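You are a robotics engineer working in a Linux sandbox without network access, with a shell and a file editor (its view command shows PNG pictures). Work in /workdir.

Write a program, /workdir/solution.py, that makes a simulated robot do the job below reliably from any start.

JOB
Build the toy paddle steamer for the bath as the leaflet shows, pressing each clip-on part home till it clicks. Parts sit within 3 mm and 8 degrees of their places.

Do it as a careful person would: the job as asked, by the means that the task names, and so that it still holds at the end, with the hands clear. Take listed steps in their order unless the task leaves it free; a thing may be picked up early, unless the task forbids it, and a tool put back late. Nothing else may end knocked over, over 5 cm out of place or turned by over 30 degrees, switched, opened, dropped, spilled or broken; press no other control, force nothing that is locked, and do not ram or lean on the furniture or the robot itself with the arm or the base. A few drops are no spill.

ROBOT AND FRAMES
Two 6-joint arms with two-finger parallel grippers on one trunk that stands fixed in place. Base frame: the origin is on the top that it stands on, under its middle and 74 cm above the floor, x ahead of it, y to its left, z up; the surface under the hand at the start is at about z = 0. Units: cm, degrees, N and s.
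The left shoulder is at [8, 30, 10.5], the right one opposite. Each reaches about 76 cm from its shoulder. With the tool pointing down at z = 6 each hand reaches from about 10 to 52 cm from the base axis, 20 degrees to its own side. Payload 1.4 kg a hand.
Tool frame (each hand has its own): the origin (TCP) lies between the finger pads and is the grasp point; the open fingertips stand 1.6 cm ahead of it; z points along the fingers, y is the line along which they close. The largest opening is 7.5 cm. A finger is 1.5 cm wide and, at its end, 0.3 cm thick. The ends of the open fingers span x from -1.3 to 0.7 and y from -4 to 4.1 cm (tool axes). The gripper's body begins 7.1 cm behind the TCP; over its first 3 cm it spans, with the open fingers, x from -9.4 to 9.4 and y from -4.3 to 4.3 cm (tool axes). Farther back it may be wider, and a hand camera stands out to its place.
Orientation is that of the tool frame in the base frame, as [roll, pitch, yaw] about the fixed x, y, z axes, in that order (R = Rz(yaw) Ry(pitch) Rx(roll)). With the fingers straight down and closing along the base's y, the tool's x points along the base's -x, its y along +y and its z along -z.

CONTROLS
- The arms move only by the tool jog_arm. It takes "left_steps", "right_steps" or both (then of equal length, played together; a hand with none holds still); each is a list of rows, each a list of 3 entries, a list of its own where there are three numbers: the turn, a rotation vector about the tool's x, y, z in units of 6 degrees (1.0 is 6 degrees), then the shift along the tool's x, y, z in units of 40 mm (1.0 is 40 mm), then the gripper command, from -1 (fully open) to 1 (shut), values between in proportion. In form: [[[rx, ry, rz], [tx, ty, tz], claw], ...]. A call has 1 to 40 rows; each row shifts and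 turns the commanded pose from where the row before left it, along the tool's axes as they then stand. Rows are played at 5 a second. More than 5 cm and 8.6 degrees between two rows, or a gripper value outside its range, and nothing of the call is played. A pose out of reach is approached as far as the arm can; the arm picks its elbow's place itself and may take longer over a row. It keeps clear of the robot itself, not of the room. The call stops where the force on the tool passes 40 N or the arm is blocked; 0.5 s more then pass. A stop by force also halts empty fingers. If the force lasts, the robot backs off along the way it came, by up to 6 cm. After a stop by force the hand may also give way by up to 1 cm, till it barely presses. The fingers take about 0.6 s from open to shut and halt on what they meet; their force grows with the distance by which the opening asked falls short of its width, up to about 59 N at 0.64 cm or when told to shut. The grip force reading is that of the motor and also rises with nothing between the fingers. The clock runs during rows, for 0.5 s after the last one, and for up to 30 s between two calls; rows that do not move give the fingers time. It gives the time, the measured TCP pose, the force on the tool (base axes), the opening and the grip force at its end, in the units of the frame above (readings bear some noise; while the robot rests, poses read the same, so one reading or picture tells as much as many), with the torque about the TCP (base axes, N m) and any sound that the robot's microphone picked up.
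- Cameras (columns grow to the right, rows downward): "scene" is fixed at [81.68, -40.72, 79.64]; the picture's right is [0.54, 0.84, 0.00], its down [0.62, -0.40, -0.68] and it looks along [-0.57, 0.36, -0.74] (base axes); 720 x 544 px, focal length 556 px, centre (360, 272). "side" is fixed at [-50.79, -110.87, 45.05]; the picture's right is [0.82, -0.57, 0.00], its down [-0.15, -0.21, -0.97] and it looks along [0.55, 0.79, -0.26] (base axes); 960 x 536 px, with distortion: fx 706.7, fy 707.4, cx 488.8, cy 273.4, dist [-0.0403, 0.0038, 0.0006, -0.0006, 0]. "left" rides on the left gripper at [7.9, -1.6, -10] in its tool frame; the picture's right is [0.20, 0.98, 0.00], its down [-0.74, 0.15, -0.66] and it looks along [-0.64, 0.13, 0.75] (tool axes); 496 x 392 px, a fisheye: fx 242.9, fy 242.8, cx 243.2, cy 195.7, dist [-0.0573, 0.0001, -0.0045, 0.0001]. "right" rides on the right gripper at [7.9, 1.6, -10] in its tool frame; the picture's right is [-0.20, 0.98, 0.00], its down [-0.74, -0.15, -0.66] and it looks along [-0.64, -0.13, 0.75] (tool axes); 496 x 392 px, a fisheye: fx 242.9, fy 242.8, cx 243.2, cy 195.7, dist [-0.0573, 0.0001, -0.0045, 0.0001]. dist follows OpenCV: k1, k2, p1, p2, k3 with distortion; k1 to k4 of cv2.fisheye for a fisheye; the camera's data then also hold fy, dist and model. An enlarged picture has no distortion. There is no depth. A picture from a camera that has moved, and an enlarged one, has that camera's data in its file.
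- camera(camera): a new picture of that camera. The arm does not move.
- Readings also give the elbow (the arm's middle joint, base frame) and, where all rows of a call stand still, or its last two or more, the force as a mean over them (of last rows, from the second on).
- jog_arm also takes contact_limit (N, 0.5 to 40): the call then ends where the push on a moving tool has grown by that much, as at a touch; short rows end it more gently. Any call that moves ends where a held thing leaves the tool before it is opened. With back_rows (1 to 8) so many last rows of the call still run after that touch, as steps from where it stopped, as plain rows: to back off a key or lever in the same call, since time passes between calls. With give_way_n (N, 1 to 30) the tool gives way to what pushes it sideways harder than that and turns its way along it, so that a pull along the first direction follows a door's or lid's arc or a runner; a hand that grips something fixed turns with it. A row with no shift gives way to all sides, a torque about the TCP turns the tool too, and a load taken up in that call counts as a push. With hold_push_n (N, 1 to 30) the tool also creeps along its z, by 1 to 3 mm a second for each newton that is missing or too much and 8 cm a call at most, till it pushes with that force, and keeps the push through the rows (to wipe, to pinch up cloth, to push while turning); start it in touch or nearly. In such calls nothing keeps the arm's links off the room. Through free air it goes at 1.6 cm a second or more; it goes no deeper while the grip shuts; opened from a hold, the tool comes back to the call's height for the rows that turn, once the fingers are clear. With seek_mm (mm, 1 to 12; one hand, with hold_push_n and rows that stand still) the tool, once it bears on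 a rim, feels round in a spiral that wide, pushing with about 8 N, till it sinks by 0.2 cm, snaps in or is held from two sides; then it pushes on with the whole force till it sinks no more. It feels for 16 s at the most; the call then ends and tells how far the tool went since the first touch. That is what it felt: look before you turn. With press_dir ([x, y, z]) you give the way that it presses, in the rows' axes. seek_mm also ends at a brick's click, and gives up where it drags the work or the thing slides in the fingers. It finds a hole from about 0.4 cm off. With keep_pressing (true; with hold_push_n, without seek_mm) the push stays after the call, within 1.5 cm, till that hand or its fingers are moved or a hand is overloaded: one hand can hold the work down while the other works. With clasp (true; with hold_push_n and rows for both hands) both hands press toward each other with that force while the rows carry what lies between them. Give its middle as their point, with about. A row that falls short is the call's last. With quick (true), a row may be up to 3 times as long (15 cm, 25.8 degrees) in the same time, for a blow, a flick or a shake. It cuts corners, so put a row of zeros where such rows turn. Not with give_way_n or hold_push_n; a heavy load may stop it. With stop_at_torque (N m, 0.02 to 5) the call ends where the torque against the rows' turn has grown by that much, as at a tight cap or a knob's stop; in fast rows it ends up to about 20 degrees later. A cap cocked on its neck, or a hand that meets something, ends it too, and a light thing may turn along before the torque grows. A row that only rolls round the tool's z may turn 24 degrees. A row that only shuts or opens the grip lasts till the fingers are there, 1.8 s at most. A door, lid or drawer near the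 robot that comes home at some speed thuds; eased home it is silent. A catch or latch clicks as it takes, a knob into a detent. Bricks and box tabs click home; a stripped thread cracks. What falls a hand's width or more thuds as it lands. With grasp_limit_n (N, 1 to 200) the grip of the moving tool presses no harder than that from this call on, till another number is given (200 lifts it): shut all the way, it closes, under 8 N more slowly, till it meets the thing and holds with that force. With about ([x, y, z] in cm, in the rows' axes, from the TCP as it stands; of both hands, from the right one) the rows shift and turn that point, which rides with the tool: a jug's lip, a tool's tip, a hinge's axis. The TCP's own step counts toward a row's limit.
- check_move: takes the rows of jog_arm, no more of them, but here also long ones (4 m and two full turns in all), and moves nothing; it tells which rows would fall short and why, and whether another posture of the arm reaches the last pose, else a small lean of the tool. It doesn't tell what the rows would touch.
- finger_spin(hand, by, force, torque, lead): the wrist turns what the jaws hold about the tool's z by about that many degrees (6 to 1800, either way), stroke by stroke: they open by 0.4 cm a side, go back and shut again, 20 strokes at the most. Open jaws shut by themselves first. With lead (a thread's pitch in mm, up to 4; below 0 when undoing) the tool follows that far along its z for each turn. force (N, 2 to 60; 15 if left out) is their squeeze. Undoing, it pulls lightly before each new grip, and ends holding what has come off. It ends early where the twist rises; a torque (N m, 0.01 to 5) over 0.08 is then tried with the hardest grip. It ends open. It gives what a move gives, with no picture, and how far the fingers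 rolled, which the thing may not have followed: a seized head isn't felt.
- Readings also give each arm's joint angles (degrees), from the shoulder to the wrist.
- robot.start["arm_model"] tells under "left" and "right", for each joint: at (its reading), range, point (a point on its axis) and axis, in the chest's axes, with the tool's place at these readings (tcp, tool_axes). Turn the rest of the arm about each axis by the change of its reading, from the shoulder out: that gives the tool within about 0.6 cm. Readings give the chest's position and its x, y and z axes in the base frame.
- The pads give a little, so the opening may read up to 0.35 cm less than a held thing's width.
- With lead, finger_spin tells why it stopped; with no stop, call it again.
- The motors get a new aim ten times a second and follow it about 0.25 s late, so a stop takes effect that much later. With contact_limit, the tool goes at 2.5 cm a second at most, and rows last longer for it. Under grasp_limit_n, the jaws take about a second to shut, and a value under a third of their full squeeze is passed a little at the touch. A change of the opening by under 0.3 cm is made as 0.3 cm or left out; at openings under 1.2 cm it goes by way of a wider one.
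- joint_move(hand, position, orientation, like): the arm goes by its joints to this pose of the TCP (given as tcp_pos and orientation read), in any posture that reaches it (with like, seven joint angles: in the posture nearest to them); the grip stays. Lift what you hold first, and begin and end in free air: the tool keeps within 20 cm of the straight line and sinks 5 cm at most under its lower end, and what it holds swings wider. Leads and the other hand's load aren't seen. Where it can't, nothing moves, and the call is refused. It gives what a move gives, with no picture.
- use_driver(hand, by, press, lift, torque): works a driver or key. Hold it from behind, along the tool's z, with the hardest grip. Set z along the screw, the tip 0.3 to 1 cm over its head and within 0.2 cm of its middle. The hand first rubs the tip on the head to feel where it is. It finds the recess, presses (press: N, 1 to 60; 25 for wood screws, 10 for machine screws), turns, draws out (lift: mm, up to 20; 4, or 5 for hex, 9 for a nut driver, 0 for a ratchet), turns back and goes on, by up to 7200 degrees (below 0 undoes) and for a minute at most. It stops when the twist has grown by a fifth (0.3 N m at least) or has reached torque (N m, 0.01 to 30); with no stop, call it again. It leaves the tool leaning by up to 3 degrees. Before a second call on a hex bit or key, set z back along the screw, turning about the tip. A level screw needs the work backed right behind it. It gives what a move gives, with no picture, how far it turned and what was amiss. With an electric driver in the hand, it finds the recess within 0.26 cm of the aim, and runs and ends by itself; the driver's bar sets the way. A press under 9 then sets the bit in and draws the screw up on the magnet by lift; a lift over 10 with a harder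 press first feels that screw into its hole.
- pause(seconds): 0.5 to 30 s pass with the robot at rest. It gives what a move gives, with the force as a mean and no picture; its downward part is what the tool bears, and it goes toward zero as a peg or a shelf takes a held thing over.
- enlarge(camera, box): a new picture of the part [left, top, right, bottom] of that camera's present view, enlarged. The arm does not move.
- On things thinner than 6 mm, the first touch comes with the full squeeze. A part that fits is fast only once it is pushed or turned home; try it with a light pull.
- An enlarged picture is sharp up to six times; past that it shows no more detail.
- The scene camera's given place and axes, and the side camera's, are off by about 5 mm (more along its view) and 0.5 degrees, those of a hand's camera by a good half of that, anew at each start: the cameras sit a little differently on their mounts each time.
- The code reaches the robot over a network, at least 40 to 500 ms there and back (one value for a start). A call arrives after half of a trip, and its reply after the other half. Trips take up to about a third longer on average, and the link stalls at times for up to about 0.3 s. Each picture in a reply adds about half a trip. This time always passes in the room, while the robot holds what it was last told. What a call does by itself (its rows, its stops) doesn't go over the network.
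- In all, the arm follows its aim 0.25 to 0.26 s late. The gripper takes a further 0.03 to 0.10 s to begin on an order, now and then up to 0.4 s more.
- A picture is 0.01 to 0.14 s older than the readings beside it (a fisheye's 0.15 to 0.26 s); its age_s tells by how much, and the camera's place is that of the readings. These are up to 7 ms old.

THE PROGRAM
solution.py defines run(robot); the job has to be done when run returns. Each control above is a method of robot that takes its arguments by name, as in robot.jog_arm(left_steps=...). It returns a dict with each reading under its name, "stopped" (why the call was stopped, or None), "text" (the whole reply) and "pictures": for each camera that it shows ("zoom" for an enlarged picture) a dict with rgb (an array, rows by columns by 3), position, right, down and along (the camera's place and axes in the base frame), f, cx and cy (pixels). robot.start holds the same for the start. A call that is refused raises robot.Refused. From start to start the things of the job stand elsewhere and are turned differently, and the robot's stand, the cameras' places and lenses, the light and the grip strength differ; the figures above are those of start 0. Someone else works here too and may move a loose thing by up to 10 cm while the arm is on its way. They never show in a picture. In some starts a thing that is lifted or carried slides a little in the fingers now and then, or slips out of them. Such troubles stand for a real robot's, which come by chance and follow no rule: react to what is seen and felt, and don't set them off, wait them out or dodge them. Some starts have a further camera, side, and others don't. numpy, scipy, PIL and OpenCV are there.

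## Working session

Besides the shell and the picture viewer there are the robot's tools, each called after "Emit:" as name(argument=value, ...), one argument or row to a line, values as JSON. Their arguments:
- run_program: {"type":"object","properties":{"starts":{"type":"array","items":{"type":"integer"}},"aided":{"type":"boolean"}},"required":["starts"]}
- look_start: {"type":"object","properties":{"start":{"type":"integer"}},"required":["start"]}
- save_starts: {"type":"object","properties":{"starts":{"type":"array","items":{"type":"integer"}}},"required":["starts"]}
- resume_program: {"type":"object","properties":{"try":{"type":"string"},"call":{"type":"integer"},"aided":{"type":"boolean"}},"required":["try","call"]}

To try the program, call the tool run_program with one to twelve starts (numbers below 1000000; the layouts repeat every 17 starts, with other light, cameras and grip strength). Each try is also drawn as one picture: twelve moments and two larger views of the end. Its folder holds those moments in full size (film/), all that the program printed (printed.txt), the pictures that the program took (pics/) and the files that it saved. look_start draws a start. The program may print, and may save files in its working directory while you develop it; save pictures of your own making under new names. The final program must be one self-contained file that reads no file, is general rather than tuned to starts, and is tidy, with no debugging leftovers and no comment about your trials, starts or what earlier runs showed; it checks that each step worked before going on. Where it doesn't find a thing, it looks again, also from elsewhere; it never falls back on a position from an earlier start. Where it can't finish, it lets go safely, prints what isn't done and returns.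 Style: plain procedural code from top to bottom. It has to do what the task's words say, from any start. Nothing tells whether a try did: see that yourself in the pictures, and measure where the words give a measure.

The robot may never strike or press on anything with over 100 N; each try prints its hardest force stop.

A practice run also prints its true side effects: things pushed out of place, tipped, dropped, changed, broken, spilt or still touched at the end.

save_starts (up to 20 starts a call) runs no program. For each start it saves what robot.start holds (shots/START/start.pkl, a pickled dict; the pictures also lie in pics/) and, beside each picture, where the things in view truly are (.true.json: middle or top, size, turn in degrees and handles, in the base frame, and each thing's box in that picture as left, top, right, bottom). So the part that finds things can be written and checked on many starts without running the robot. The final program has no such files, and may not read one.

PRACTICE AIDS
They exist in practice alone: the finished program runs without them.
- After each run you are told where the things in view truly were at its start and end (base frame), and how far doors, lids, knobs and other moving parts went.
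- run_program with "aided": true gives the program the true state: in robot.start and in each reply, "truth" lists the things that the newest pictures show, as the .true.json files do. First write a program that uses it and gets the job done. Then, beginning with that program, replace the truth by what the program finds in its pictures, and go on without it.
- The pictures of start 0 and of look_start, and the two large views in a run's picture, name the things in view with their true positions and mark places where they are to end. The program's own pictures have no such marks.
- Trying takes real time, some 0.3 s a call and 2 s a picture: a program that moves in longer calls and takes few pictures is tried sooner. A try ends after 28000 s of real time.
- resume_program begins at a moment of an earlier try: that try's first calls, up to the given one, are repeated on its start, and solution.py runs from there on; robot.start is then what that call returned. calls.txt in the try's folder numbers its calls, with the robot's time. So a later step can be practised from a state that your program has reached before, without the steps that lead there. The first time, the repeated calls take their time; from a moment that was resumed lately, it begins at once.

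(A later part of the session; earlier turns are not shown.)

```bash
cd /workdir; cat p/55_survey.py p/60_grasp.py
```

```text
# ---------------------------------------------------------------- finding the loose parts

# The colour by which each part is noticed, and the least area of it in cm2; large parts come first.
MARKS = dict(deck=("tan", 40), shaft=("red", 6), cabin=("white", 12), guard=("yellow", 3), motor=("green", 3),
             funnel=("red", 2), roof=("red", 3), wheelhouse=("teal", 2.5), ring=("orange", 1.2), knob=("yellow", 1),
             flag=("purple", 0.8), barrel=("brown", 0.8), lantern=("black", 1), basket=("black", 1.5),
             mast=("white", 1.5), ballast=("steel", 2))
CHART_SCALE = 5
CHART = np.moveaxis(np.mgrid[-2:62:1 / CHART_SCALE, -66:56:1 / CHART_SCALE, 1.5:2][..., 0], 0, -1)
GOOD_SCORE = 0.5


def likely(kind, thorough=False):
    """A test of which turns a resting part may have."""
    def test(R):
        up = R[:, 2]
        if kind == "shaft":
            return np.abs(up[:, 1]) < 0.4
        if thorough or kind in ROUND:
            return np.ones(len(R), bool)
        lying = dict(guard=[1], knob=[1], flag=[1], wheelhouse=[0, 1], ballast=[0]).get(kind, [])
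        return (up[:, 2] > 0.85) | (np.abs(up[:, lying]) > 0.85).any(1)
    return test


@cache
def sides(kind):
    """The planes of a part's convex hull, and their distances from its middle."""
    planes = ConvexHull(SHAPES[kind]["V"]).equations
    return planes[:, :3], -planes[:, 3] - planes[:, :3] @ SHAPES[kind]["middle"]


def middle_of(kind, T):
    return apply(T, SHAPES[kind]["middle"])


def rested(world, view, kind, free, others):
    """The fit of a part that rests on the table or board, flat or leaning, if the picture allows it; else nothing."""
    middle, (normals, distances) = middle_of(kind, free["T"]), sides(kind)
    sight = unit(middle - view["T"][:3, 3])
    normals = normals @ free["T"][:3, :3].T
    flat = turn_between(normals[np.argmin(distances + 99 * (normals[:, 2] > -0.98))], -UP)
    ground = cv2.erode(world["ground"], np.ones((3, 3), np.uint8))
    for R, tilt in [(flat, 0.1)] * int(angle(flat) < 12) + [(np.eye(3), 3)]:
        T = nudge(free["T"], np.r_[rotvec(R), 0, 0, 0], middle)
        for _ in range(3):
            points = apply(T, np.vstack([SHAPES[kind]["V"], skin(kind)[:1500]]))
            gap = (points[:, 2] - ground[cells(CORNER, CELLS, points)]).min()
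            T = shift(*np.clip(gap / -min(sight[2], -0.3), -1.5, 1.5) * sight) @ T
        if abs(gap) < 0.1:
            result = fit([view], [(SHAPES[kind], HERE)], T, spread((tilt, tilt, 8), (0.3, 0.3, 0.004)), 0.2, others)
            note("   rested", kind, tilt, "%.2f free %.2f" % (result["support"], free["support"]), "depth %.2f%%" % (100 * (middle_of(kind, result["T"]) - middle) @ sight / norm(middle - view["T"][:3, 3])))  #DEV
            if result["support"] > free["support"] - 0.1:
                return result
    return None


def outline(view, shape, T):
    """The convex outline of a body in the picture."""
    X = apply(inv(view["T"]) @ T, shape["V"])
    return cv2.convexHull(np.clip(pixels(view, X), -3000, 3000).astype(np.int32)) if X[:, 2].max() > 1 else None


def chart(world, arm, view):
    """The view laid flat on the table, and which of its pixels differ from the top and belong to nothing known."""
    free = np.ones(view["size"][::-1], np.uint8)
    for shape, T in bodies(world) + jaws(arm):
        corners = outline(view, shape, T)
        if corners is not None:
            cv2.fillConvexPoly(free, corners, 0)
    board = edge_points(view, [(SHAPES["board"], world["boat"])], (), 3000)["uv"].astype(int)
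    rim = np.zeros_like(free)
    rim[board[:, 1], board[:, 0]] = 1
    free = cv2.erode(free, np.ones((5, 5), np.uint8)) * (1 - cv2.dilate(rim, np.ones((3, 3), np.uint8)))
    uv = project(view, CHART)
    inside = in_picture(view, uv) & (norm(CHART - view["T"][:3, 3]) < 2.3 * view["T"][2, 3])
    low = cv2.dilate(world["ground"], np.ones((7, 7), np.uint8))[cells(CORNER, CELLS, CHART)] < 1.9
    flat = sample(view["image"], uv)
    top = cv2.medianBlur(np.clip(flat * (0.5, 1, 1) + (0, 128, 128), 0, 255).astype(np.uint8), 61)
    top = (top.astype(np.float32) - np.float32([0, 128, 128])) * np.float32([2, 1, 1])
    apart = rise(norm(flat - top) / (top[..., 0] + 30), 0.16, 0.04)
    return flat, apart, (sample(free, uv) > 0) & inside & low


def identify(world, arm, kinds, point, reach, thorough=False):
    """Takes a closer look at a point. Gives the kind of part that fits best there, with its fit; or nothing."""
    view = hand_view(arm, point, max(SHAPES[kind]["radius"] for kind in kinds) * 1.15 + reach + 0.5)
    others, found = jaws(arm) + bodies(world), []
    for kind in kinds:
        result = search(view, kind, point, reach + 0.35 * SHAPES[kind]["radius"], likely(kind, thorough), others, 1.5)
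        if result["points"] > 50:
            resting = rested(world, view, kind, result, others) if result["score"] > 0.3 else None
            found.append((result["score"] * (resting["support"] / result["support"] if resting else 0.7), kind,
                          resting or result))
    score, kind, result = max(found, key=lambda f: f[0], default=(0, None, None))
    note("identify", point, [(k, "%.2f" % s) for s, k, _ in found])  #DEV
    if kind: show("%s_%.2f" % (kind, score), view, [(SHAPES[kind], result["T"])], others)  #DEV
    return (kind, dict(result, score=score)) if score > GOOD_SCORE else None


def missing(world):
    return [part for part in world["parts"] if part["T"] is None and "grip" not in part]


def scan(world, arm, thorough=False):
    """Looks for the missing parts in all that the hand's camera sees from where it is."""
    middle = apply(camera(arm), [0, -4, 30])
    view = hand_view(arm, middle, 60)
    locate(world, arm, view, landmarks_of(world), at_height(view, view["size"] * (0.5, 0.3), 1))
    tried = {colour: np.zeros(CHART.shape[:2], bool) for colour, _ in MARKS.values()}
    flat, apart, free = chart(world, arm, view)
    for kind, (colour, least) in MARKS.items():
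        radius = SHAPES[kind]["radius"]
        for _ in range(3):
            if not any(part["kind"] == kind for part in missing(world)):
                break
            patch = likeness(flat, colour) * (free & ~tried[colour]) * (1 if kind == "deck" else apart)
            sigma = 0.55 * radius * CHART_SCALE
            area = cv2.GaussianBlur(patch.astype(np.float32), (0, 0), sigma) * 2 * np.pi * (0.55 * radius) ** 2
            point = CHART[np.unravel_index(area.argmax(), area.shape)]
            if area.max() < 0.6 * least:
                break
            note("candidate", kind, "area %.1f" % area.max())  #DEV
            kinds = {part["kind"] for part in missing(world) if MARKS[part["kind"]][0] == colour
                     and SHAPES[part["kind"]]["radius"] <= radius + 0.7}
            found = identify(world, arm, sorted(kinds), point, 0.8 + 0.15 * radius, thorough)
            if found:
                next(part for part in missing(world) if part["kind"] == found[0])["T"] = found[1]["T"]
                flat, apart, free = chart(world, arm, view)
            else:
                tried[colour] |= norm(CHART - point) < min(radius, 2.0)


# Postures of the left arm for looking over the table; the right arm's are their mirror images.
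LOOKOUTS = np.array([(-45, 8, -8, 80, 0, 0), (-5, 8, -8, 80, 0, 0), (25, -5, 5, 82, 0, 0), (-15, -25, 25, 84, 0, 0),
                     (-65, -25, 25, 84, 0, 0)])
MORE_LOOKOUTS = np.array([(-30, 15, -10, 70, 0, 70), (0, 15, -10, 70, 0, 70), (10, 15, -10, 70, 0, -70),
                          (-25, 15, -10, 70, 0, -70), (-55, 0, 5, 75, 0, -70), (-85, -15, 20, 84, 0, 0),
                          (40, -25, 25, 84, 0, 0)])
PARK = np.array([80, -25, 30, 65, 0, 0])


def own_side(arm, q):
    return q * np.array([SIDE[arm["hand"]], 1, 1, 1, SIDE[arm["hand"]], SIDE[arm["hand"]]])


def make_way(world, arm):
    """Parks the other arm."""
    for other in world["arms"].values():
        if other is not arm and np.abs(other["aim"] - own_side(other, PARK)).max() > 5:
            travel(world, other, own_side(other, PARK))


def survey(world, arm, lookouts, thorough=False):
    """Looks for the missing parts from one lookout after another."""
    for q in lookouts:
        if missing(world):
            make_way(world, arm)
            travel(world, arm, own_side(arm, q), 0)
            scan(world, arm, thorough)


def set_up(robot, world):
    """Learns where the hands, the boat and the parts are. Tells whether the hands and the boat are known."""
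    world.update(robot=robot, arms={hand: make_arm(robot, hand) for hand in SIDE}, parts=[], boat=None)
    left, right = world["arms"].values()
    jog(right, [np.array([0, 0, 5, 70, 0, 0]), own_side(right, PARK)])
    jog(left, [np.array([0, 0, 5, 70, 0, 0])])
    if not calibrate(world, left):
        return False
    world["parts"] += [dict(kind=step["kind"], T=None, seated=False, failed={}) for step in LEAFLET]
    survey(world, left, LOOKOUTS)
    make_way(world, right)
    if not calibrate(world, right):
        return False
    world["ground"] = fixed_heights(world)
    survey(world, right, LOOKOUTS)
    for arm in (right, left):
        survey(world, arm, MORE_LOOKOUTS)
    return True


# ---------------------------------------------------------------- choosing how to take and turn a part

# Where a part may be pinched: the point, the turn about z of the closing line from y, and the width there.
BITES = dict(
    motor=[((0, 0, z), turn, width) for z in (1.6, 2.3) for turn, width in ((0, 2.8), (90, 3.2))],
    ballast=[((0, 0, 1.19), 0, 2.58)],
    shaft=[((0, 0, 0), 90, 1.7)],
    deck=[((0.4, 0, 1.0), 0, 3.93)],
    mast=[((0, 0, 4.5), 0, 1.19), ((0, 0, 7.0), 0, 0.69)],
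    lantern=[((0, 0, 2.6), 0, 1.7), ((0, 0, 1.4), 0, 1.37)],
    barrel=[((0, 0, 1.29), 0, 1.7), ((0, 0, 1.75), 0, 1.7)],
    knob=[((0, 0, 2.15), 0, 0.55), ((0, 0, 2.09), 90, 2.8), ((0, 0, 0.75), 90, 1.2), ((0, 0, 0.75), 0, 1.2)],
    cabin=[((x, 0, 1.9), 0, 4.9) for x in (-1.5, 0, 1.5)],
    guard=[((0, 0, 1.1), 0, 2.3), ((0, 0, 2.6), 90, 0.88), ((0, 0, 2.6), 0, 0.88)],
    wheelhouse=[((0, 0, 1.3), 0, 3.38), ((0, 0, 1.3), 90, 2.58)],
    funnel=[((0, 0, 2.3), 0, 2.05), ((0, 0, 3.4), 0, 2.09)],
    ring=[((0, 0, 0.39), 0, 2.59)],
    roof=[((0, 0, 0.42), 0, 3.58)],
    basket=[((0, 0, 0.9), 0, 2.28)],
    flag=[((0, 0, 1.1), turn, 1.39) for turn in (0, 30, -30, 45, -45, 60, -60)])

# Points of the finger's pad in the tool's x and z, and how far each lies from the pad's edge.
PADS = ((0, 0.65, 0.62), (0, 1.0, 0.33), (0.28, 1.0, 0.33), (-0.55, 1.0, 0.33), (0.42, 1.14, 0.19), (-0.05, 1.14, 0.19),
        (-0.62, 1.14, 0.19))
ROOM_TO_TAKE, ROOM_TO_LEAVE = 1.0, 0.6
HOVER, RUN_UP = 0.35, 1.2


@cache
def grasps(kind):
    """The tool's poses in the part's frame, the width that each holds, and a price for being less sure."""
    found = []
    for point, turn, width in BITES[kind]:
        for half in (0,) if kind in ROUND else (0, 180):
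            for a in range(0, 360, 10):
                R = rz(turn + half) @ ry(a)
                found += [(pose(R, point - R @ (x, 0, z)), width, 0.22 / inset + 0.15 / width) for x, z, inset in PADS]
    return tuple(np.array(column) for column in zip(*found))


@cache
def twins(kind):
    """The moves of a part in its own frame that make no difference to it."""
    turns = SYMMETRIES[kind]
    if kind in ROUND:
        turns = [R @ rz(a) for R in turns for a in range(0, 360, 15)]
    middle = SHAPES[kind]["middle"] * (0, 0, 1)
    return np.array([pose(R, middle - R @ middle) for R in turns])


def levelled(kind, T):
    """T, with a part that spins freely spun so that a line to close along is level."""
    if kind == "shaft":
        return T @ pose(ry(np.degrees(np.arctan2(T[2, 0], T[2, 2]))))
    if kind in ROUND:
        return T @ pose(rz(np.degrees(np.arctan2(T[2, 1], T[2, 0]))))
    return T


def grip_prices(world, field, kind, poses, lift, spare, pressed=False):
    """For poses of a part that differ only in place and heading: the price of each grasp with each hand.

    The hand has to reach the part there and lift cm higher, and be clear with its fingers spare cm wider than the part.
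    Gives the prices and the twins that they hold for, both by pose, hand and grasp.
    """
    G, width, price = grasps(kind)
    T = (poses[0] @ twins(kind))[:, None] @ G
    twin, g = np.nonzero((T[..., 2, 2] < (0.1 if pressed else -0.25)) & (np.abs(T[..., 2, 1]) < 0.55))
    T = T[twin, g]
    floor = apply(poses[0], SHAPES[kind]["V"])[:, 2].min()
    own = hand_clearance(own_field(kind, poses[0], -99 if len(poses) == 1 else floor), T, width[g] + ROOM_TO_TAKE)
    twin, g, T, own = (a[own > 0.03] for a in (twin, g, T, own))
    base = price[g] + (T[:, 2, 1] / 0.35) ** 2 + 0.02 / own + 0.4 * (1 + T[:, 2, 2])
    prices, best = np.full((len(poses), 2, len(G)), np.inf), np.zeros((len(poses), 2, len(G)), int)
    for s, P in enumerate(poses):
        tools = P @ inv(poses[0]) @ T
        for h, arm in enumerate(world["arms"].values()):
            q = posture(arm, tools)
            k = np.flatnonzero(leeway(q) > 1)
            free = np.minimum(leeway(q[k]), leeway(posture(arm, shift(0, 0, lift) @ tools[k])))
            k, free = k[free > 1], free[free > 1]
            gap = hand_clearance(field, tools[k], width[g[k]] + spare, HAND[:16])
            k, free = k[gap > 0.04], free[gap > 0.04]
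            gap = np.minimum(hand_clearance(field, tools[k], width[g[k]] + spare),
                             arm_clearance(field, frames_of(arm, q[k])))
            k, free, gap = k[gap > 0.04], free[gap > 0.04], gap[gap > 0.04]
            total = base[k] + 0.06 / gap + 2.5 / (free + 2) + 0.004 * np.maximum(norm(P[:2, 3] - arm["shoulder"][:2, 3]) - 40, 0) ** 2
            if pressed:
                total += (jacobian(arm, np.tile(P[:3, 3], (len(k), 1)), q[k])[:, 2, 3:] ** 2).sum(1) / 120
            order = np.argsort(-total)
            prices[s, h, g[k[order]]], best[s, h, g[k[order]]] = total[order], twin[k[order]]
    return prices, best


@cache
def rests(kind):
    """The ways in which a part can stand or lie on a flat top at z = 0: upright first."""
    V, middle = SHAPES[kind]["V"], SHAPES[kind]["middle"] * (0, 0, 1)
    sides = [(-1, 0, 0)] if kind in ROUND or kind == "ballast" else [(0, -1, 0), (0, 1, 0)]
    if kind in ("shaft", "deck", "ring"):
        sides = []
    planes, turns = ConvexHull(V).equations, [np.eye(3)]
    for side in sides[:1 if len(SYMMETRIES[kind]) > 1 else 2]:
        near = planes[planes[:, :3] @ side > (0.99 if kind in ROUND else 0.9)]
        down = near[np.argmax(near[:, :3] @ middle + near[:, 3]), :3] if kind not in ROUND else side
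        turns.append(turn_between(down, -UP))
    return [levelled(kind, pose(R, -np.r_[(R @ middle)[:2], (V @ R[2]).min()])) for R in turns]


def free_spots(world, field, kind, number=9):
    """Flat, empty places on the board or the table where a part can be set down, spread well apart."""
    ring = RINGS[min(np.searchsorted(RINGS * CELL, SHAPES[kind]["radius"] + 1.2), len(RINGS) - 1)]
    high = field["layers"][..., list(RINGS).index(ring)]
    low = cv2.erode(world["ground"], np.ones((2 * ring + 1, 2 * ring + 1), np.uint8))
    tall = cv2.distanceTransform((field["layers"][..., 0] < 1.8).astype(np.uint8), cv2.DIST_L2, 3) * CELL
    i, j = (5 * a for a in np.nonzero(((high - low < 0.02) & (high < 1))[::5, ::5]))
    spots = np.c_[CORNER + CELL * (np.c_[i, j] + 0.5), high[i, j]]
    reach = np.array([norm(spots[:, :2] - arm["shoulder"][:2, 3]) for arm in world["arms"].values()]).min(0)
    worth = np.minimum(tall[i, j], 7) - 0.25 * np.abs(reach - 34) + 2 * spots[:, 2]
    worth[(spots[:, 0] < 12) | (spots[:, 0] > 52) | (np.abs(spots[:, 1]) > 42)] = -99
    worth[tall[i, j] < SHAPES[kind]["radius"] + 1] = -99
    chosen = []
    while len(chosen) < number and len(worth) and worth.max() > -50:
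        chosen.append(spots[worth.argmax()])
        worth[norm(spots - chosen[-1]) < 8] = -99
    return chosen


def plan_move(world, part, step):
    """The first move of the cheapest way to get a part to its seat, by way of setting it down where that helps.

    Gives the arm, the grasp, the part's pose when taken and when let go, and whether that is its seat; or nothing.
    """
    kind, field = part["kind"], room(world, part)
    states = [levelled(kind, part["T"]), seat_of(world, step)]
    tables = [grip_prices(world, field, kind, states[:1], 2.0, ROOM_TO_TAKE),
              grip_prices(world, field, kind, states[1:], step["entry"] + HOVER + RUN_UP, ROOM_TO_LEAVE, True)]
    take, seat = (table[0][0] + part["failed"].get(k, 0) for k, table in enumerate(tables))
    onward, via = seat, np.ones(seat.shape, int)
    for rest in rests(kind):
        if (take + onward).min() < (4.5 if len(states) == 2 else 9):
            break
        headings = [0] if kind in ROUND and rest[2, 2] > 0.9 else range(0, 360 // min(len(SYMMETRIES[kind]), 2), 30)
        if rest[2, 2] < 0.9:
            headings = range(0, 360, 30)
        poses = [pose(rz(a), spot) @ rest for spot in free_spots(world, field, kind) for a in headings]
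        if len(poses) > 1:
            states += poses
            tables.append(grip_prices(world, field, kind, poses, 2.0, ROOM_TO_TAKE))
            prices = np.concatenate([table[0] for table in tables[2:]])
            for _ in range(3):
                totals = prices + 1.0 + (prices + onward).min((1, 2), keepdims=True)
                via = np.where(totals.min(0) < onward, 2 + totals.argmin(0), via)
                onward = np.minimum(onward, totals.min(0))
    h, g = np.unravel_index((take + onward).argmin(), take.shape)
    if not np.isfinite((take + onward)[h, g]):
        return None
    best, s = np.concatenate([table[1] for table in tables]), via[h, g]
    note("plan", kind, "take %.2f (best %.2f) onward %.2f (seat best %.2f)" % (take[h, g], take.min(), onward[h, g], seat.min()), "h", h, "g", g, "state", s, len(states), states[s][:3, 3], states[s][2, 2])  #DEV
    return dict(arm=list(world["arms"].values())[h], choice=(h, g), grasp=grasps(kind)[0][g], width=grasps(kind)[1][g],
                start=states[0] @ twins(kind)[best[0, h, g]], end=states[s] @ twins(kind)[best[s, h, g]], seat=s == 1,
                price=(take + onward)[h, g])


def seat_of(world, step):
    """The pose in which the step's part is home."""
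    return world["parts"][0]["T"] @ shift(*step["seat"])
```

```bash
cd /workdir; cat p/65_hold.py p/85_dev.py p/90_run.py; cat dev.py build.py rep.py pics.py cmp.py
```

```text
# ---------------------------------------------------------------- taking a part and setting it down

# The joints' stiffness in N cm for each radian, and turns that take up the play of those that a descent leaves alone.
STIFFNESS = np.array([35000, 35000, 38000, 1000, 1000, 1000])
PLAY = np.array([0.7, 0, 0, 0, -1.3, 1.3])


def come_down(arm, goal, opening=None):
    """Brings the tool down onto a pose nearby with the play of each joint taken up the same way every time."""
    q = posture(arm, goal) + arm["lag"]
    high = raised(arm, q, RUN_UP)
    arrived = jog(arm, [high + PLAY, high + PLAY, high, (high + q) / 2, q], opening, cm=1.5, degrees=4, rest=0)
    arm["lag"] += (arm["aim"] - arm["q"] - arm["lag"]) * (0.7 if arm["lag"].any() else 1)
    return arrived


def rise_by(arm, height):
    """Lifts the tool straight up."""
    steps = int(np.ceil(height / 1.5))
    return jog(arm, [raised(arm, arm["aim"], height * (k + 1) / steps) for k in range(steps)], cm=1.5, rest=0)


def refit(view, kind, T, prior, reach, others):
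    """Fits a part that is expected at T; looks further afield if it is not there. Gives the fit, or nothing."""
    shape, point = SHAPES[kind], middle_of(kind, T)
    start = shift(*slide(view, [(shape, T)], others, reach)) @ T
    results = [fit([view], [(shape, HERE)], S, prior, r, others, mean=T) for S, r in ((T, 0.5 * reach), (start, 0.2))]
    result = max(results, key=lambda r: r["support"])
    if result["support"] < 0.6:
        found = search(view, kind, point, 2 * reach, lambda R: np.ones(len(R), bool), others, 0.7)
        if found["score"] > GOOD_SCORE and found["support"] > result["support"] + 0.05:
            result = found
    if result["points"] > 30:
        result = fit([view], [(shape, HERE)], result["T"], prior * 0.5, 0.06, others, count=500, rounds=2)
        result["T"] = nearest_twin(kind, result["T"], T)
    note("refit", kind, "support %.2f n %d" % (result["support"], result["points"]),  #DEV
         np.degrees(difference(result["T"], T, shape["middle"])[:3]), difference(result["T"], T, shape["middle"])[3:])  #DEV
    show("refit_" + kind, view, [(shape, result["T"])], others)  #DEV
    return result if result["support"] > 0.5 and result["points"] > 30 else None


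def look_at(world, arm, part, reach):
    """Renews the pose of a loose part from where the hand is. Tells whether it was seen."""
    kind, others = part["kind"], jaws(arm) + bodies(world, part)
    view = hand_view(arm, middle_of(kind, part["T"]), SHAPES[kind]["radius"] + 2 * reach + 0.5)
    free = refit(view, kind, part["T"], spread(5, (reach, reach, 0.3)), reach, others)
    if free:
        part["T"] = (rested(world, view, kind, free, others) or free)["T"]
        deeper = middle_of(kind, free["T"]) - middle_of(kind, part["T"])
        part["T"] = shift(*deeper * 0.5 * np.exp(-(norm(deeper) / 0.4) ** 2)) @ part["T"]
    return bool(free)


def look_in_hand(world, arm, known=False):
    """Renews the pose of the held part in the hand, if it isn't known or has slid. Tells whether it was seen there."""
    part, T = arm["held"], tool(arm)
    kind, axes, expected = part["kind"], np.kron(np.eye(2), T[:3, :3]), T @ part["grip"]
    view, others = hand_view(arm, middle_of(kind, expected), SHAPES[kind]["radius"] + 1.2), jaws(arm)[:3] + bodies(world)
    result = refit(view, kind, expected, axes @ spread((2, 6, 2), (0.25, 0.1, 0.25)) @ axes.T, 0.4, others)
    if result and known:
        same = fit([view], [(SHAPES[kind], HERE)], expected, spread(0.02, 0.002), 0.03, others, count=500, rounds=1)
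        note("   same %.2f" % same["support"])  #DEV
        if same["support"] > result["support"] - 0.06:
            return True
    if result:
        part["grip"] = inv(T) @ result["T"]
    return bool(result)


def take(world, part, move):
    """Picks a part up as planned. Tells whether it is in the hand; if not, its pose is renewed or forgotten."""
    arm, kind, width = move["arm"], part["kind"], move["width"]
    planned, goal = part["T"], move["start"] @ move["grasp"]
    over = np.clip(apply(planned, SHAPES[kind]["V"])[:, 2].max() - apply(goal, HAND[:8, :3])[:, 2].min(), 0.8, 4) + 0.4
    make_way(world, arm)
    travel(world, arm, raised(arm, posture(arm, goal), over + 2.0), width + 2.5)
    point, arm["lag"] = middle_of(kind, planned), np.zeros(6)
    locate(world, arm, hand_view(arm, point, 40), landmarks_of(world), point)
    for k in range(4):
        if not look_at(world, arm, part, 0.3 if k else 0.8):
            part["T"] = None
            return False
        if not alike(kind, part["T"], planned, 0.7, 8):
            return False
        goal = nearest_twin(kind, part["T"], move["start"]) @ move["grasp"]
        above = tool(arm, raised(arm, posture(arm, goal), over))
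        note("   off", difference(tool(arm), above, np.zeros(3))[3:])  #DEV
        if k and norm(difference(tool(arm), above, np.zeros(3))[3:5]) < 0.15 or k == 3:
            break
        come_down(arm, above, width + ROOM_TO_TAKE)
    jog(arm, [raised(arm, posture(arm, goal), h) + arm["lag"] for h in np.linspace(over, 0, 4)[1:]], cm=0.7, rest=0)
    note("at grasp", difference(tool(arm), goal, np.zeros(3))[3:], arm["force"])  #DEV
    before = inv(tool(arm)) @ goal @ inv(move["grasp"])
    jog(arm, [], width - 0.25, rest=2)
    jog(arm, [], 0, rest=2)
    note("closed", "gap %.2f width %.2f" % (arm["gap"], width), arm["reply"][arm["hand"] + "_gripper_force"], arm["force"])  #DEV
    part["grip"] = shift(0, -(before @ move["grasp"])[1, 3], 0) @ before
    part["T"], arm["held"] = None, part
    rise_by(arm, 2.5)
    if abs(arm["gap"] - width) < 0.6 and look_in_hand(world, arm):
        note("grip off plan", np.degrees(difference(part["grip"], inv(move["grasp"]), SHAPES[kind]["middle"])[:3]), difference(part["grip"], inv(move["grasp"]), SHAPES[kind]["middle"])[3:])  #DEV
        return True
    jog(arm, [posture(arm, shift(0, 0, 0.2) @ goal)], cm=0.7)
    let_go(world, arm)
    return False


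def let_go(world, arm):
    """Opens the fingers and lifts them off the part."""
    part = arm["held"]
    part["T"], arm["held"] = tool(arm) @ part.pop("grip"), None
    jog(arm, [], arm["gap"] + 0.2 + ROOM_TO_LEAVE, rest=3)
    top = apply(part["T"], SHAPES[part["kind"]]["V"])[:, 2].max()
    rise_by(arm, np.clip(top - apply(tool(arm), HAND[:8, :3])[:, 2].min(), 0.5, 4) + 1.2)


def holding(arm, end, height=0):
    """The tool's pose at which the held part is this high above the pose end."""
    return shift(0, 0, height) @ end @ inv(arm["held"]["grip"])


def held_off(arm, end):
    """The turn and the shift by which the held part lies off the pose end."""
    return difference(tool(arm) @ arm["held"]["grip"], end, np.zeros(3))


def suited(arm, end, planned):
    """The pose end, spun if the held part spins freely so that the tool is turned most like the planned pose."""
    kind = arm["held"]["kind"]
    if kind in ROUND or kind == "shaft":
        axis = 1 if kind == "shaft" else 2
        spins = [end @ pose(rot(np.radians(a) * np.eye(3)[axis])) for a in range(-60, 61)]
        return min(spins, key=lambda T: angle(holding(arm, T)[:3, :3] @ planned[:3, :3].T))
    return end


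def bear(arm, end, height, force=0):
    """Commands the held part to this height above the pose end, and beyond it so far that it bears down with a force."""
    q = posture(arm, holding(arm, end, height))
    give = np.degrees(jacobian(arm, end[:3, 3] + height * UP, q).T @ (-force * UP) / STIFFNESS)
    return jog(arm, [np.clip(q + arm["lag"] + give, LOWEST - 1, HIGHEST + 1)], cm=0.3, degrees=1.5, rest=0)


def set_down(world, move):
    """Sets the held part down on a free spot."""
    arm, planned = move["arm"], move["end"] @ move["grasp"]
    end, arm["lag"] = suited(arm, move["end"], planned), np.zeros(6)
    travel(world, arm, raised(arm, posture(arm, holding(arm, end)), 2.5))
    locate(world, arm, hand_view(arm, end[:3, 3], 40), landmarks_of(world), end[:3, 3])
    look_in_hand(world, arm, True)
    end = suited(arm, move["end"], planned)
    come_down(arm, holding(arm, end, 0.6))
    rest = arm["force"][2]
    for height in np.arange(0.3, -0.9, -0.15):
        bear(arm, end, height)
        note("   down %.2f" % height, held_off(arm, end)[3:], arm["force"])  #DEV
        if arm["force"][2] > rest + 3:
            break
    let_go(world, arm)


def boat_marks(world):
    return [(SHAPES[p["kind"]], p["T"]) for p in world["parts"] if p["seated"]]


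def fit_on(world, move, step):
    """Puts the held part on its seat."""
    arm, entry = move["arm"], step["entry"]
    part, planned, arm["lag"] = arm["held"], move["end"] @ move["grasp"], np.zeros(6)
    end = suited(arm, move["end"], planned)
    travel(world, arm, raised(arm, posture(arm, holding(arm, end)), entry + HOVER + RUN_UP + 0.5))
    point, radius = end[:3, 3] + entry * UP, max(8, SHAPES[part["kind"]]["radius"] + 4)
    marks = landmarks_of(world) if part["kind"] == "deck" else boat_marks(world)
    locate(world, arm, hand_view(arm, point, 20), marks, point)
    look_in_hand(world, arm, True)
    end = suited(arm, move["end"], planned)
    for k in range(6):
        come_down(arm, holding(arm, end, entry + HOVER + (0.4 if k == 0 else 0)))
        locate(world, arm, hand_view(arm, point, radius), marks, point)
        off = held_off(arm, end)
        note("   align", np.degrees(off[:3]), off[3:] - (entry + HOVER) * UP, arm["force"], arm["lag"])  #DEV
        if k and norm(off[3:5]) + 0.5 * SHAPES[part["kind"]]["radius"] * abs(off[2]) < 0.06 + 0.01 * k:
            break
    note("tool", tool(arm)[:3, 2], "q", arm["q"])  #DEV
    rest, height, force, T = arm["force"][2], entry + HOVER, 0, HERE
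    for k in range(40):
        bearing = arm["force"][2] - rest
        if bearing > 28 or height < -0.8 and force == 0 or force > 34:
            break
        if bearing < 3 and force == 0:
            height -= 0.2
        else:
            force = max(min(force + 4, bearing + 8), 0)
            height = max(seen[2], -0.2)
        if not bear(arm, end, height, force): note(arm["reply"]["text"]); break
        view = hand_view(arm, point, radius)
        for reach in (0.6, 0.1): r = fit([view], marks, T, spread(1.5, 0.7), reach, jaws(arm), point, HERE, 700, 2); T = r["T"]
        true = inv(T) @ tool(arm)
        seen = difference(true @ part["grip"], end, np.zeros(3))
        note("   cmd %.2f %2.0f" % (height, force), "read", held_off(arm, end)[3:], "seen", np.degrees(seen[:3]), seen[3:], "%.2f" % r["support"], "F", arm["force"], "lag", arm["aim"] - arm["q"], "flex", arm["q"] - posture(arm, true), [(k_, v) for k_, v in arm["reply"].items() if "sound" in k_ or "mic" in k_ or "hear" in k_])
        DEV.setdefault("flex", []).append((part["kind"], arm["hand"], force, arm["aim"], arm["q"], arm["lag"].copy(), posture(arm, true), arm["force"], r["support"], seen))
        seen = seen[3:]
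        if "click" in arm["reply"]["text"]: note("   TEXT", arm["reply"]["text"][-200:], list(arm["reply"])); break
    pickle.dump(DEV["flex"], open("flex.pkl", "wb"))
    bear(arm, end, seen[2])
    locate(world, arm, hand_view(arm, point, radius), marks, point)  #DEV
    look_in_hand(world, arm, True)  #DEV
    d = held_off(arm, end)  #DEV
    note("SEATED?", part["kind"], np.degrees(d[:3]), d[3:], "sight", unit(end[:3, 3] - camera(arm)[:3, 3]))  #DEV
    let_go(world, arm)
    locate(world, arm, hand_view(arm, point, radius), marks, point)  #DEV
    view = hand_view(arm, middle_of(part["kind"], end), SHAPES[part["kind"]]["radius"] + 1.5)  #DEV
    refit(view, part["kind"], end, spread(4, 0.3), 0.4, jaws(arm) + bodies(world, part))  #DEV
    part["T"], part["seated"] = end, True
    return d[5] < 0.25


import time, pickle, json, sys
np.set_printoptions(precision=2, suppress=True, linewidth=200)
DEV = dict(n=0, world=None, t0=time.time(), show=True)


def note(*a):
    w = DEV["world"]
    t = max(arm["reply"]["time_s"] for arm in w["arms"].values()) if w else 0
    with open("log.txt", "a") as f:
        print("%6.1f c%4.0f" % (t, time.process_time()), *["%.2f" % x if isinstance(x, float) else x for x in a], file=f)


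def show(tag, view, bodies, others=()):
    if not DEV["show"]:
        return
    im = np.clip(view["image"] @ np.linalg.inv(OPPONENT).T, 0, 255).astype(np.uint8)
    if len(bodies):
        p = edge_points(view, bodies, others, 400)
        if len(p["uv"]):
            w, s = edge_peaks(view, p, 3)
            for uv, ok in zip(p["uv"] + .5, (s * np.exp(-.5 * (w / .8) ** 2)).sum(1) > .1):
                cv2.rectangle(im, (int(uv[0]), int(uv[1])), (int(uv[0]) + 1, int(uv[1]) + 1), (0, 255, 0) if ok else (255, 0, 255), -1)
    DEV["n"] += 1
    os.makedirs("d", exist_ok=True)
    cv2.imwrite("d/%03d_%s.jpg" % (DEV["n"], tag), im[:, :, ::-1], [cv2.IMWRITE_JPEG_QUALITY, 85])
    note("   pic", DEV["n"], tag)


def save(world, name="world.pkl"):
    robot = world["robot"]
    for a in list(world["arms"].values()) + [world]: a["robot"] = None
    pickle.dump(world, open(name, "wb"))
    for a in list(world["arms"].values()) + [world]: a["robot"] = robot
# ---------------------------------------------------------------- the job

def do_step(world, step):
    for _ in range(6):
        parts = [p for p in world["parts"] if p["kind"] == step["kind"] and not p["seated"]]
        if all(p["T"] is None for p in parts):
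            for arm in world["arms"].values():
                survey(world, arm, LOOKOUTS, True)
        moves = [(plan_move(world, p, step), p) for p in parts if p["T"] is not None]
        moves = [m for m in moves if m[0]]
        if not moves:
            return False
        move, part = min(moves, key=lambda m: m[0]["price"])
        if take(world, part, move):
            if move["seat"]:
                return fit_on(world, move, step)
            set_down(world, move)
    return False


def run(robot):
    world = {}
    DEV["world"] = world; world["arms"] = {"left": dict(reply=robot.start)}  #DEV
    if not set_up(robot, world):
        return
    for step in LEAFLET[:9]:
        note("STEP", step)  #DEV
        ok = do_step(world, step)
        note("RESULT", step["kind"], ok)  #DEV
        save(world)  #DEV
# dev loader: from dev import *
import sys,glob,pickle,json,time,re,os
sys.path.insert(0,'/workdir/src')
for _f in sorted(glob.glob('/workdir/p/[0-9]*.py')): exec(compile(open(_f).read(),_f,'exec'))
from util import load,mosaic,crop,sheet,ortho,proj,back
def note(*a):
    if DEV.get('verbose'): print(*a)
DEV['show']=False
def draw(view,bodies,others=(),rgb=None,k=1,count=1500):
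    im=np.clip(view['image']@np.linalg.inv(OPPONENT).T,0,255).astype(np.uint8) if rgb is None else rgb.copy()
    im=cv2.resize(im,None,fx=k,fy=k,interpolation=cv2.INTER_CUBIC)
    p=edge_points(view,bodies,others,count)
    if len(p['uv']):
        w,s=edge_peaks(view,p,3);g=(s*np.exp(-.5*(w/.8)**2)).sum(1)>.1
        for uv,ok in zip((p['uv']+.5)*k,g): cv2.rectangle(im,(int(uv[0]),int(uv[1])),(int(uv[0])+(k>1),int(uv[1])+(k>1)),(0,255,0) if ok else (255,0,255),-1)
    return im
def label(im,t):
    im=np.ascontiguousarray(im);cv2.putText(im,t,(3,14),0,.45,(0,0,0),3);cv2.putText(im,t,(3,14),0,.45,(255,255,0),1);return im
def logs(ss=(0,1,4,7,10,12)): return {s:pickle.load(open(f'/workdir/runs/007_start{s}/log.pkl','rb')) for s in ss}
import sys,glob,re
# build.py dev [main file] | final
dev=sys.argv[1]=='dev';out=''
files=[f for f in sorted(glob.glob('/workdir/p/[0-8]*.py')) if dev or 'dev' not in f]+[sys.argv[2] if len(sys.argv)>2 else '/workdir/p/90_run.py']
for f in files:
    s=open(f).read().rstrip('\n')+'\n\n\n'
    if not dev: s=''.join(l for l in s.splitlines(True) if '#DEV' not in l)
    out+=s
if dev: out+='''_run = run


def run(robot):
    import traceback
    try:
        _run(robot)
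    except Exception:
        note(traceback.format_exc());print("CRASH", traceback.format_exc().splitlines()[-1])
'''
out=out.rstrip('\n')+'\n';compile(out,'solution.py','exec');open('/workdir/solution.py','w').write(out);print(len(out.splitlines()),'lines')
exec(open('/workdir/lint.py').read())
import re
def setfn(text,file='/workdir/p/20_shapes.py'):
    s=open(file).read()
    for t in re.split(r'\n\n\n(?=def )',text.strip('\n')):
        fn=re.match(r'def (\w+)\(',t).group(1);m=re.search(r'^def '+fn+r'\(',s,re.M)
        if m is None: s=s.rstrip('\n')+'\n\n\n'+t+'\n\n\n';continue
        a=m.start();b=s.find('\n\n\n',a);b=len(s.rstrip('\n')) if b<0 else b
        s=s[:a]+t+s[b:]
    open(file,'w').write(s.rstrip('\n')+'\n\n\n')
def sub(file,a,b,n=1):
    file='/workdir/'+file;s=open(file).read();assert s.count(a)>=1,('missing',a);assert n==0 or s.count(a)==n,(s.count(a),a);open(file,'w').write(s.replace(a,b))
# pics.py RUN n1 n2 ... [-c cols] [-s size]: sheet of debug pictures -> v/s.jpg
import sys,glob,cv2,numpy as np
a=sys.argv[1:];cols=4;size=400
if '-c' in a: i=a.index('-c');cols=int(a[i+1]);del a[i:i+2]
if '-s' in a: i=a.index('-s');size=int(a[i+1]);del a[i:i+2]
ims=[];run=None
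for x in a:
    if '_' in x: run=glob.glob('/workdir/runs/*'+x)[-1];continue
    for n in (range(int(x.split('-')[0]),int(x.split('-')[1])+1) if '-' in x else [int(x)]):
        for f in glob.glob(run+'/d/%03d_*.jpg'%n):
            im=cv2.resize(cv2.imread(f),(size,size),interpolation=cv2.INTER_AREA);t=f.split('/')[-1][:-4]
            cv2.putText(im,t,(3,14),0,.45,(0,0,0),3);cv2.putText(im,t,(3,14),0,.45,(0,255,255),1);ims.append(im)
while len(ims)%cols and len(ims)>cols: ims.append(0*ims[0])
cv2.imwrite('/workdir/v/s.jpg',np.vstack([np.hstack(ims[i:i+cols]) for i in range(0,len(ims),cols)]),[1,88])
# cmp.py run_dir ... : compare world.pkl with truth
from dev import *
NAMES={'ballast weight':'ballast','clockwork motor':'motor','paddle shaft':'shaft','boat deck':'deck','life ring':'ring','cargo barrel':'barrel','lookout basket':'basket','winding knob':'knob','boat cabin':'cabin','paddle guard':'guard','boat funnel':'funnel','wheelhouse':'wheelhouse','wheelhouse roof':'roof'}
def truth(s):
    t={}
    for f in glob.glob(f'/workdir/shots/{s%17}/pics/*.true.json'):
        for th in json.load(open(f))['things']: t[(th['name'],tuple(th['centre']))]=th
    return list(t.values())
if __name__=='__main__':
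  for d in sys.argv[1:]:
    w=pickle.load(open(d+'/world.pkl','rb'));s=int(d.split('start')[1].strip('/'))
    print(d,'boat',w['boat'][:3,3],np.degrees(np.arctan2(w['boat'][1,0],w['boat'][0,0])))
    tr=truth(s)
    for p in w['parts'][1:]:
        if p['T'] is None: print('  ',p['kind'],'MISSING');continue
        c=apply(p['T'],SHAPES[p['kind']]['middle']);ts=[t for t in tr if NAMES.get(t['name'])==p['kind']]
        t=min(ts,key=lambda t:norm(c-t['centre'])) if ts else None
        print('   %-10s'%p['kind'],c,'tilt %3.0f'%np.degrees(np.arccos(p['T'][2,2])),*(('off',c-t['centre'],'tilt',t.get('tilt')) if t else ()))
```

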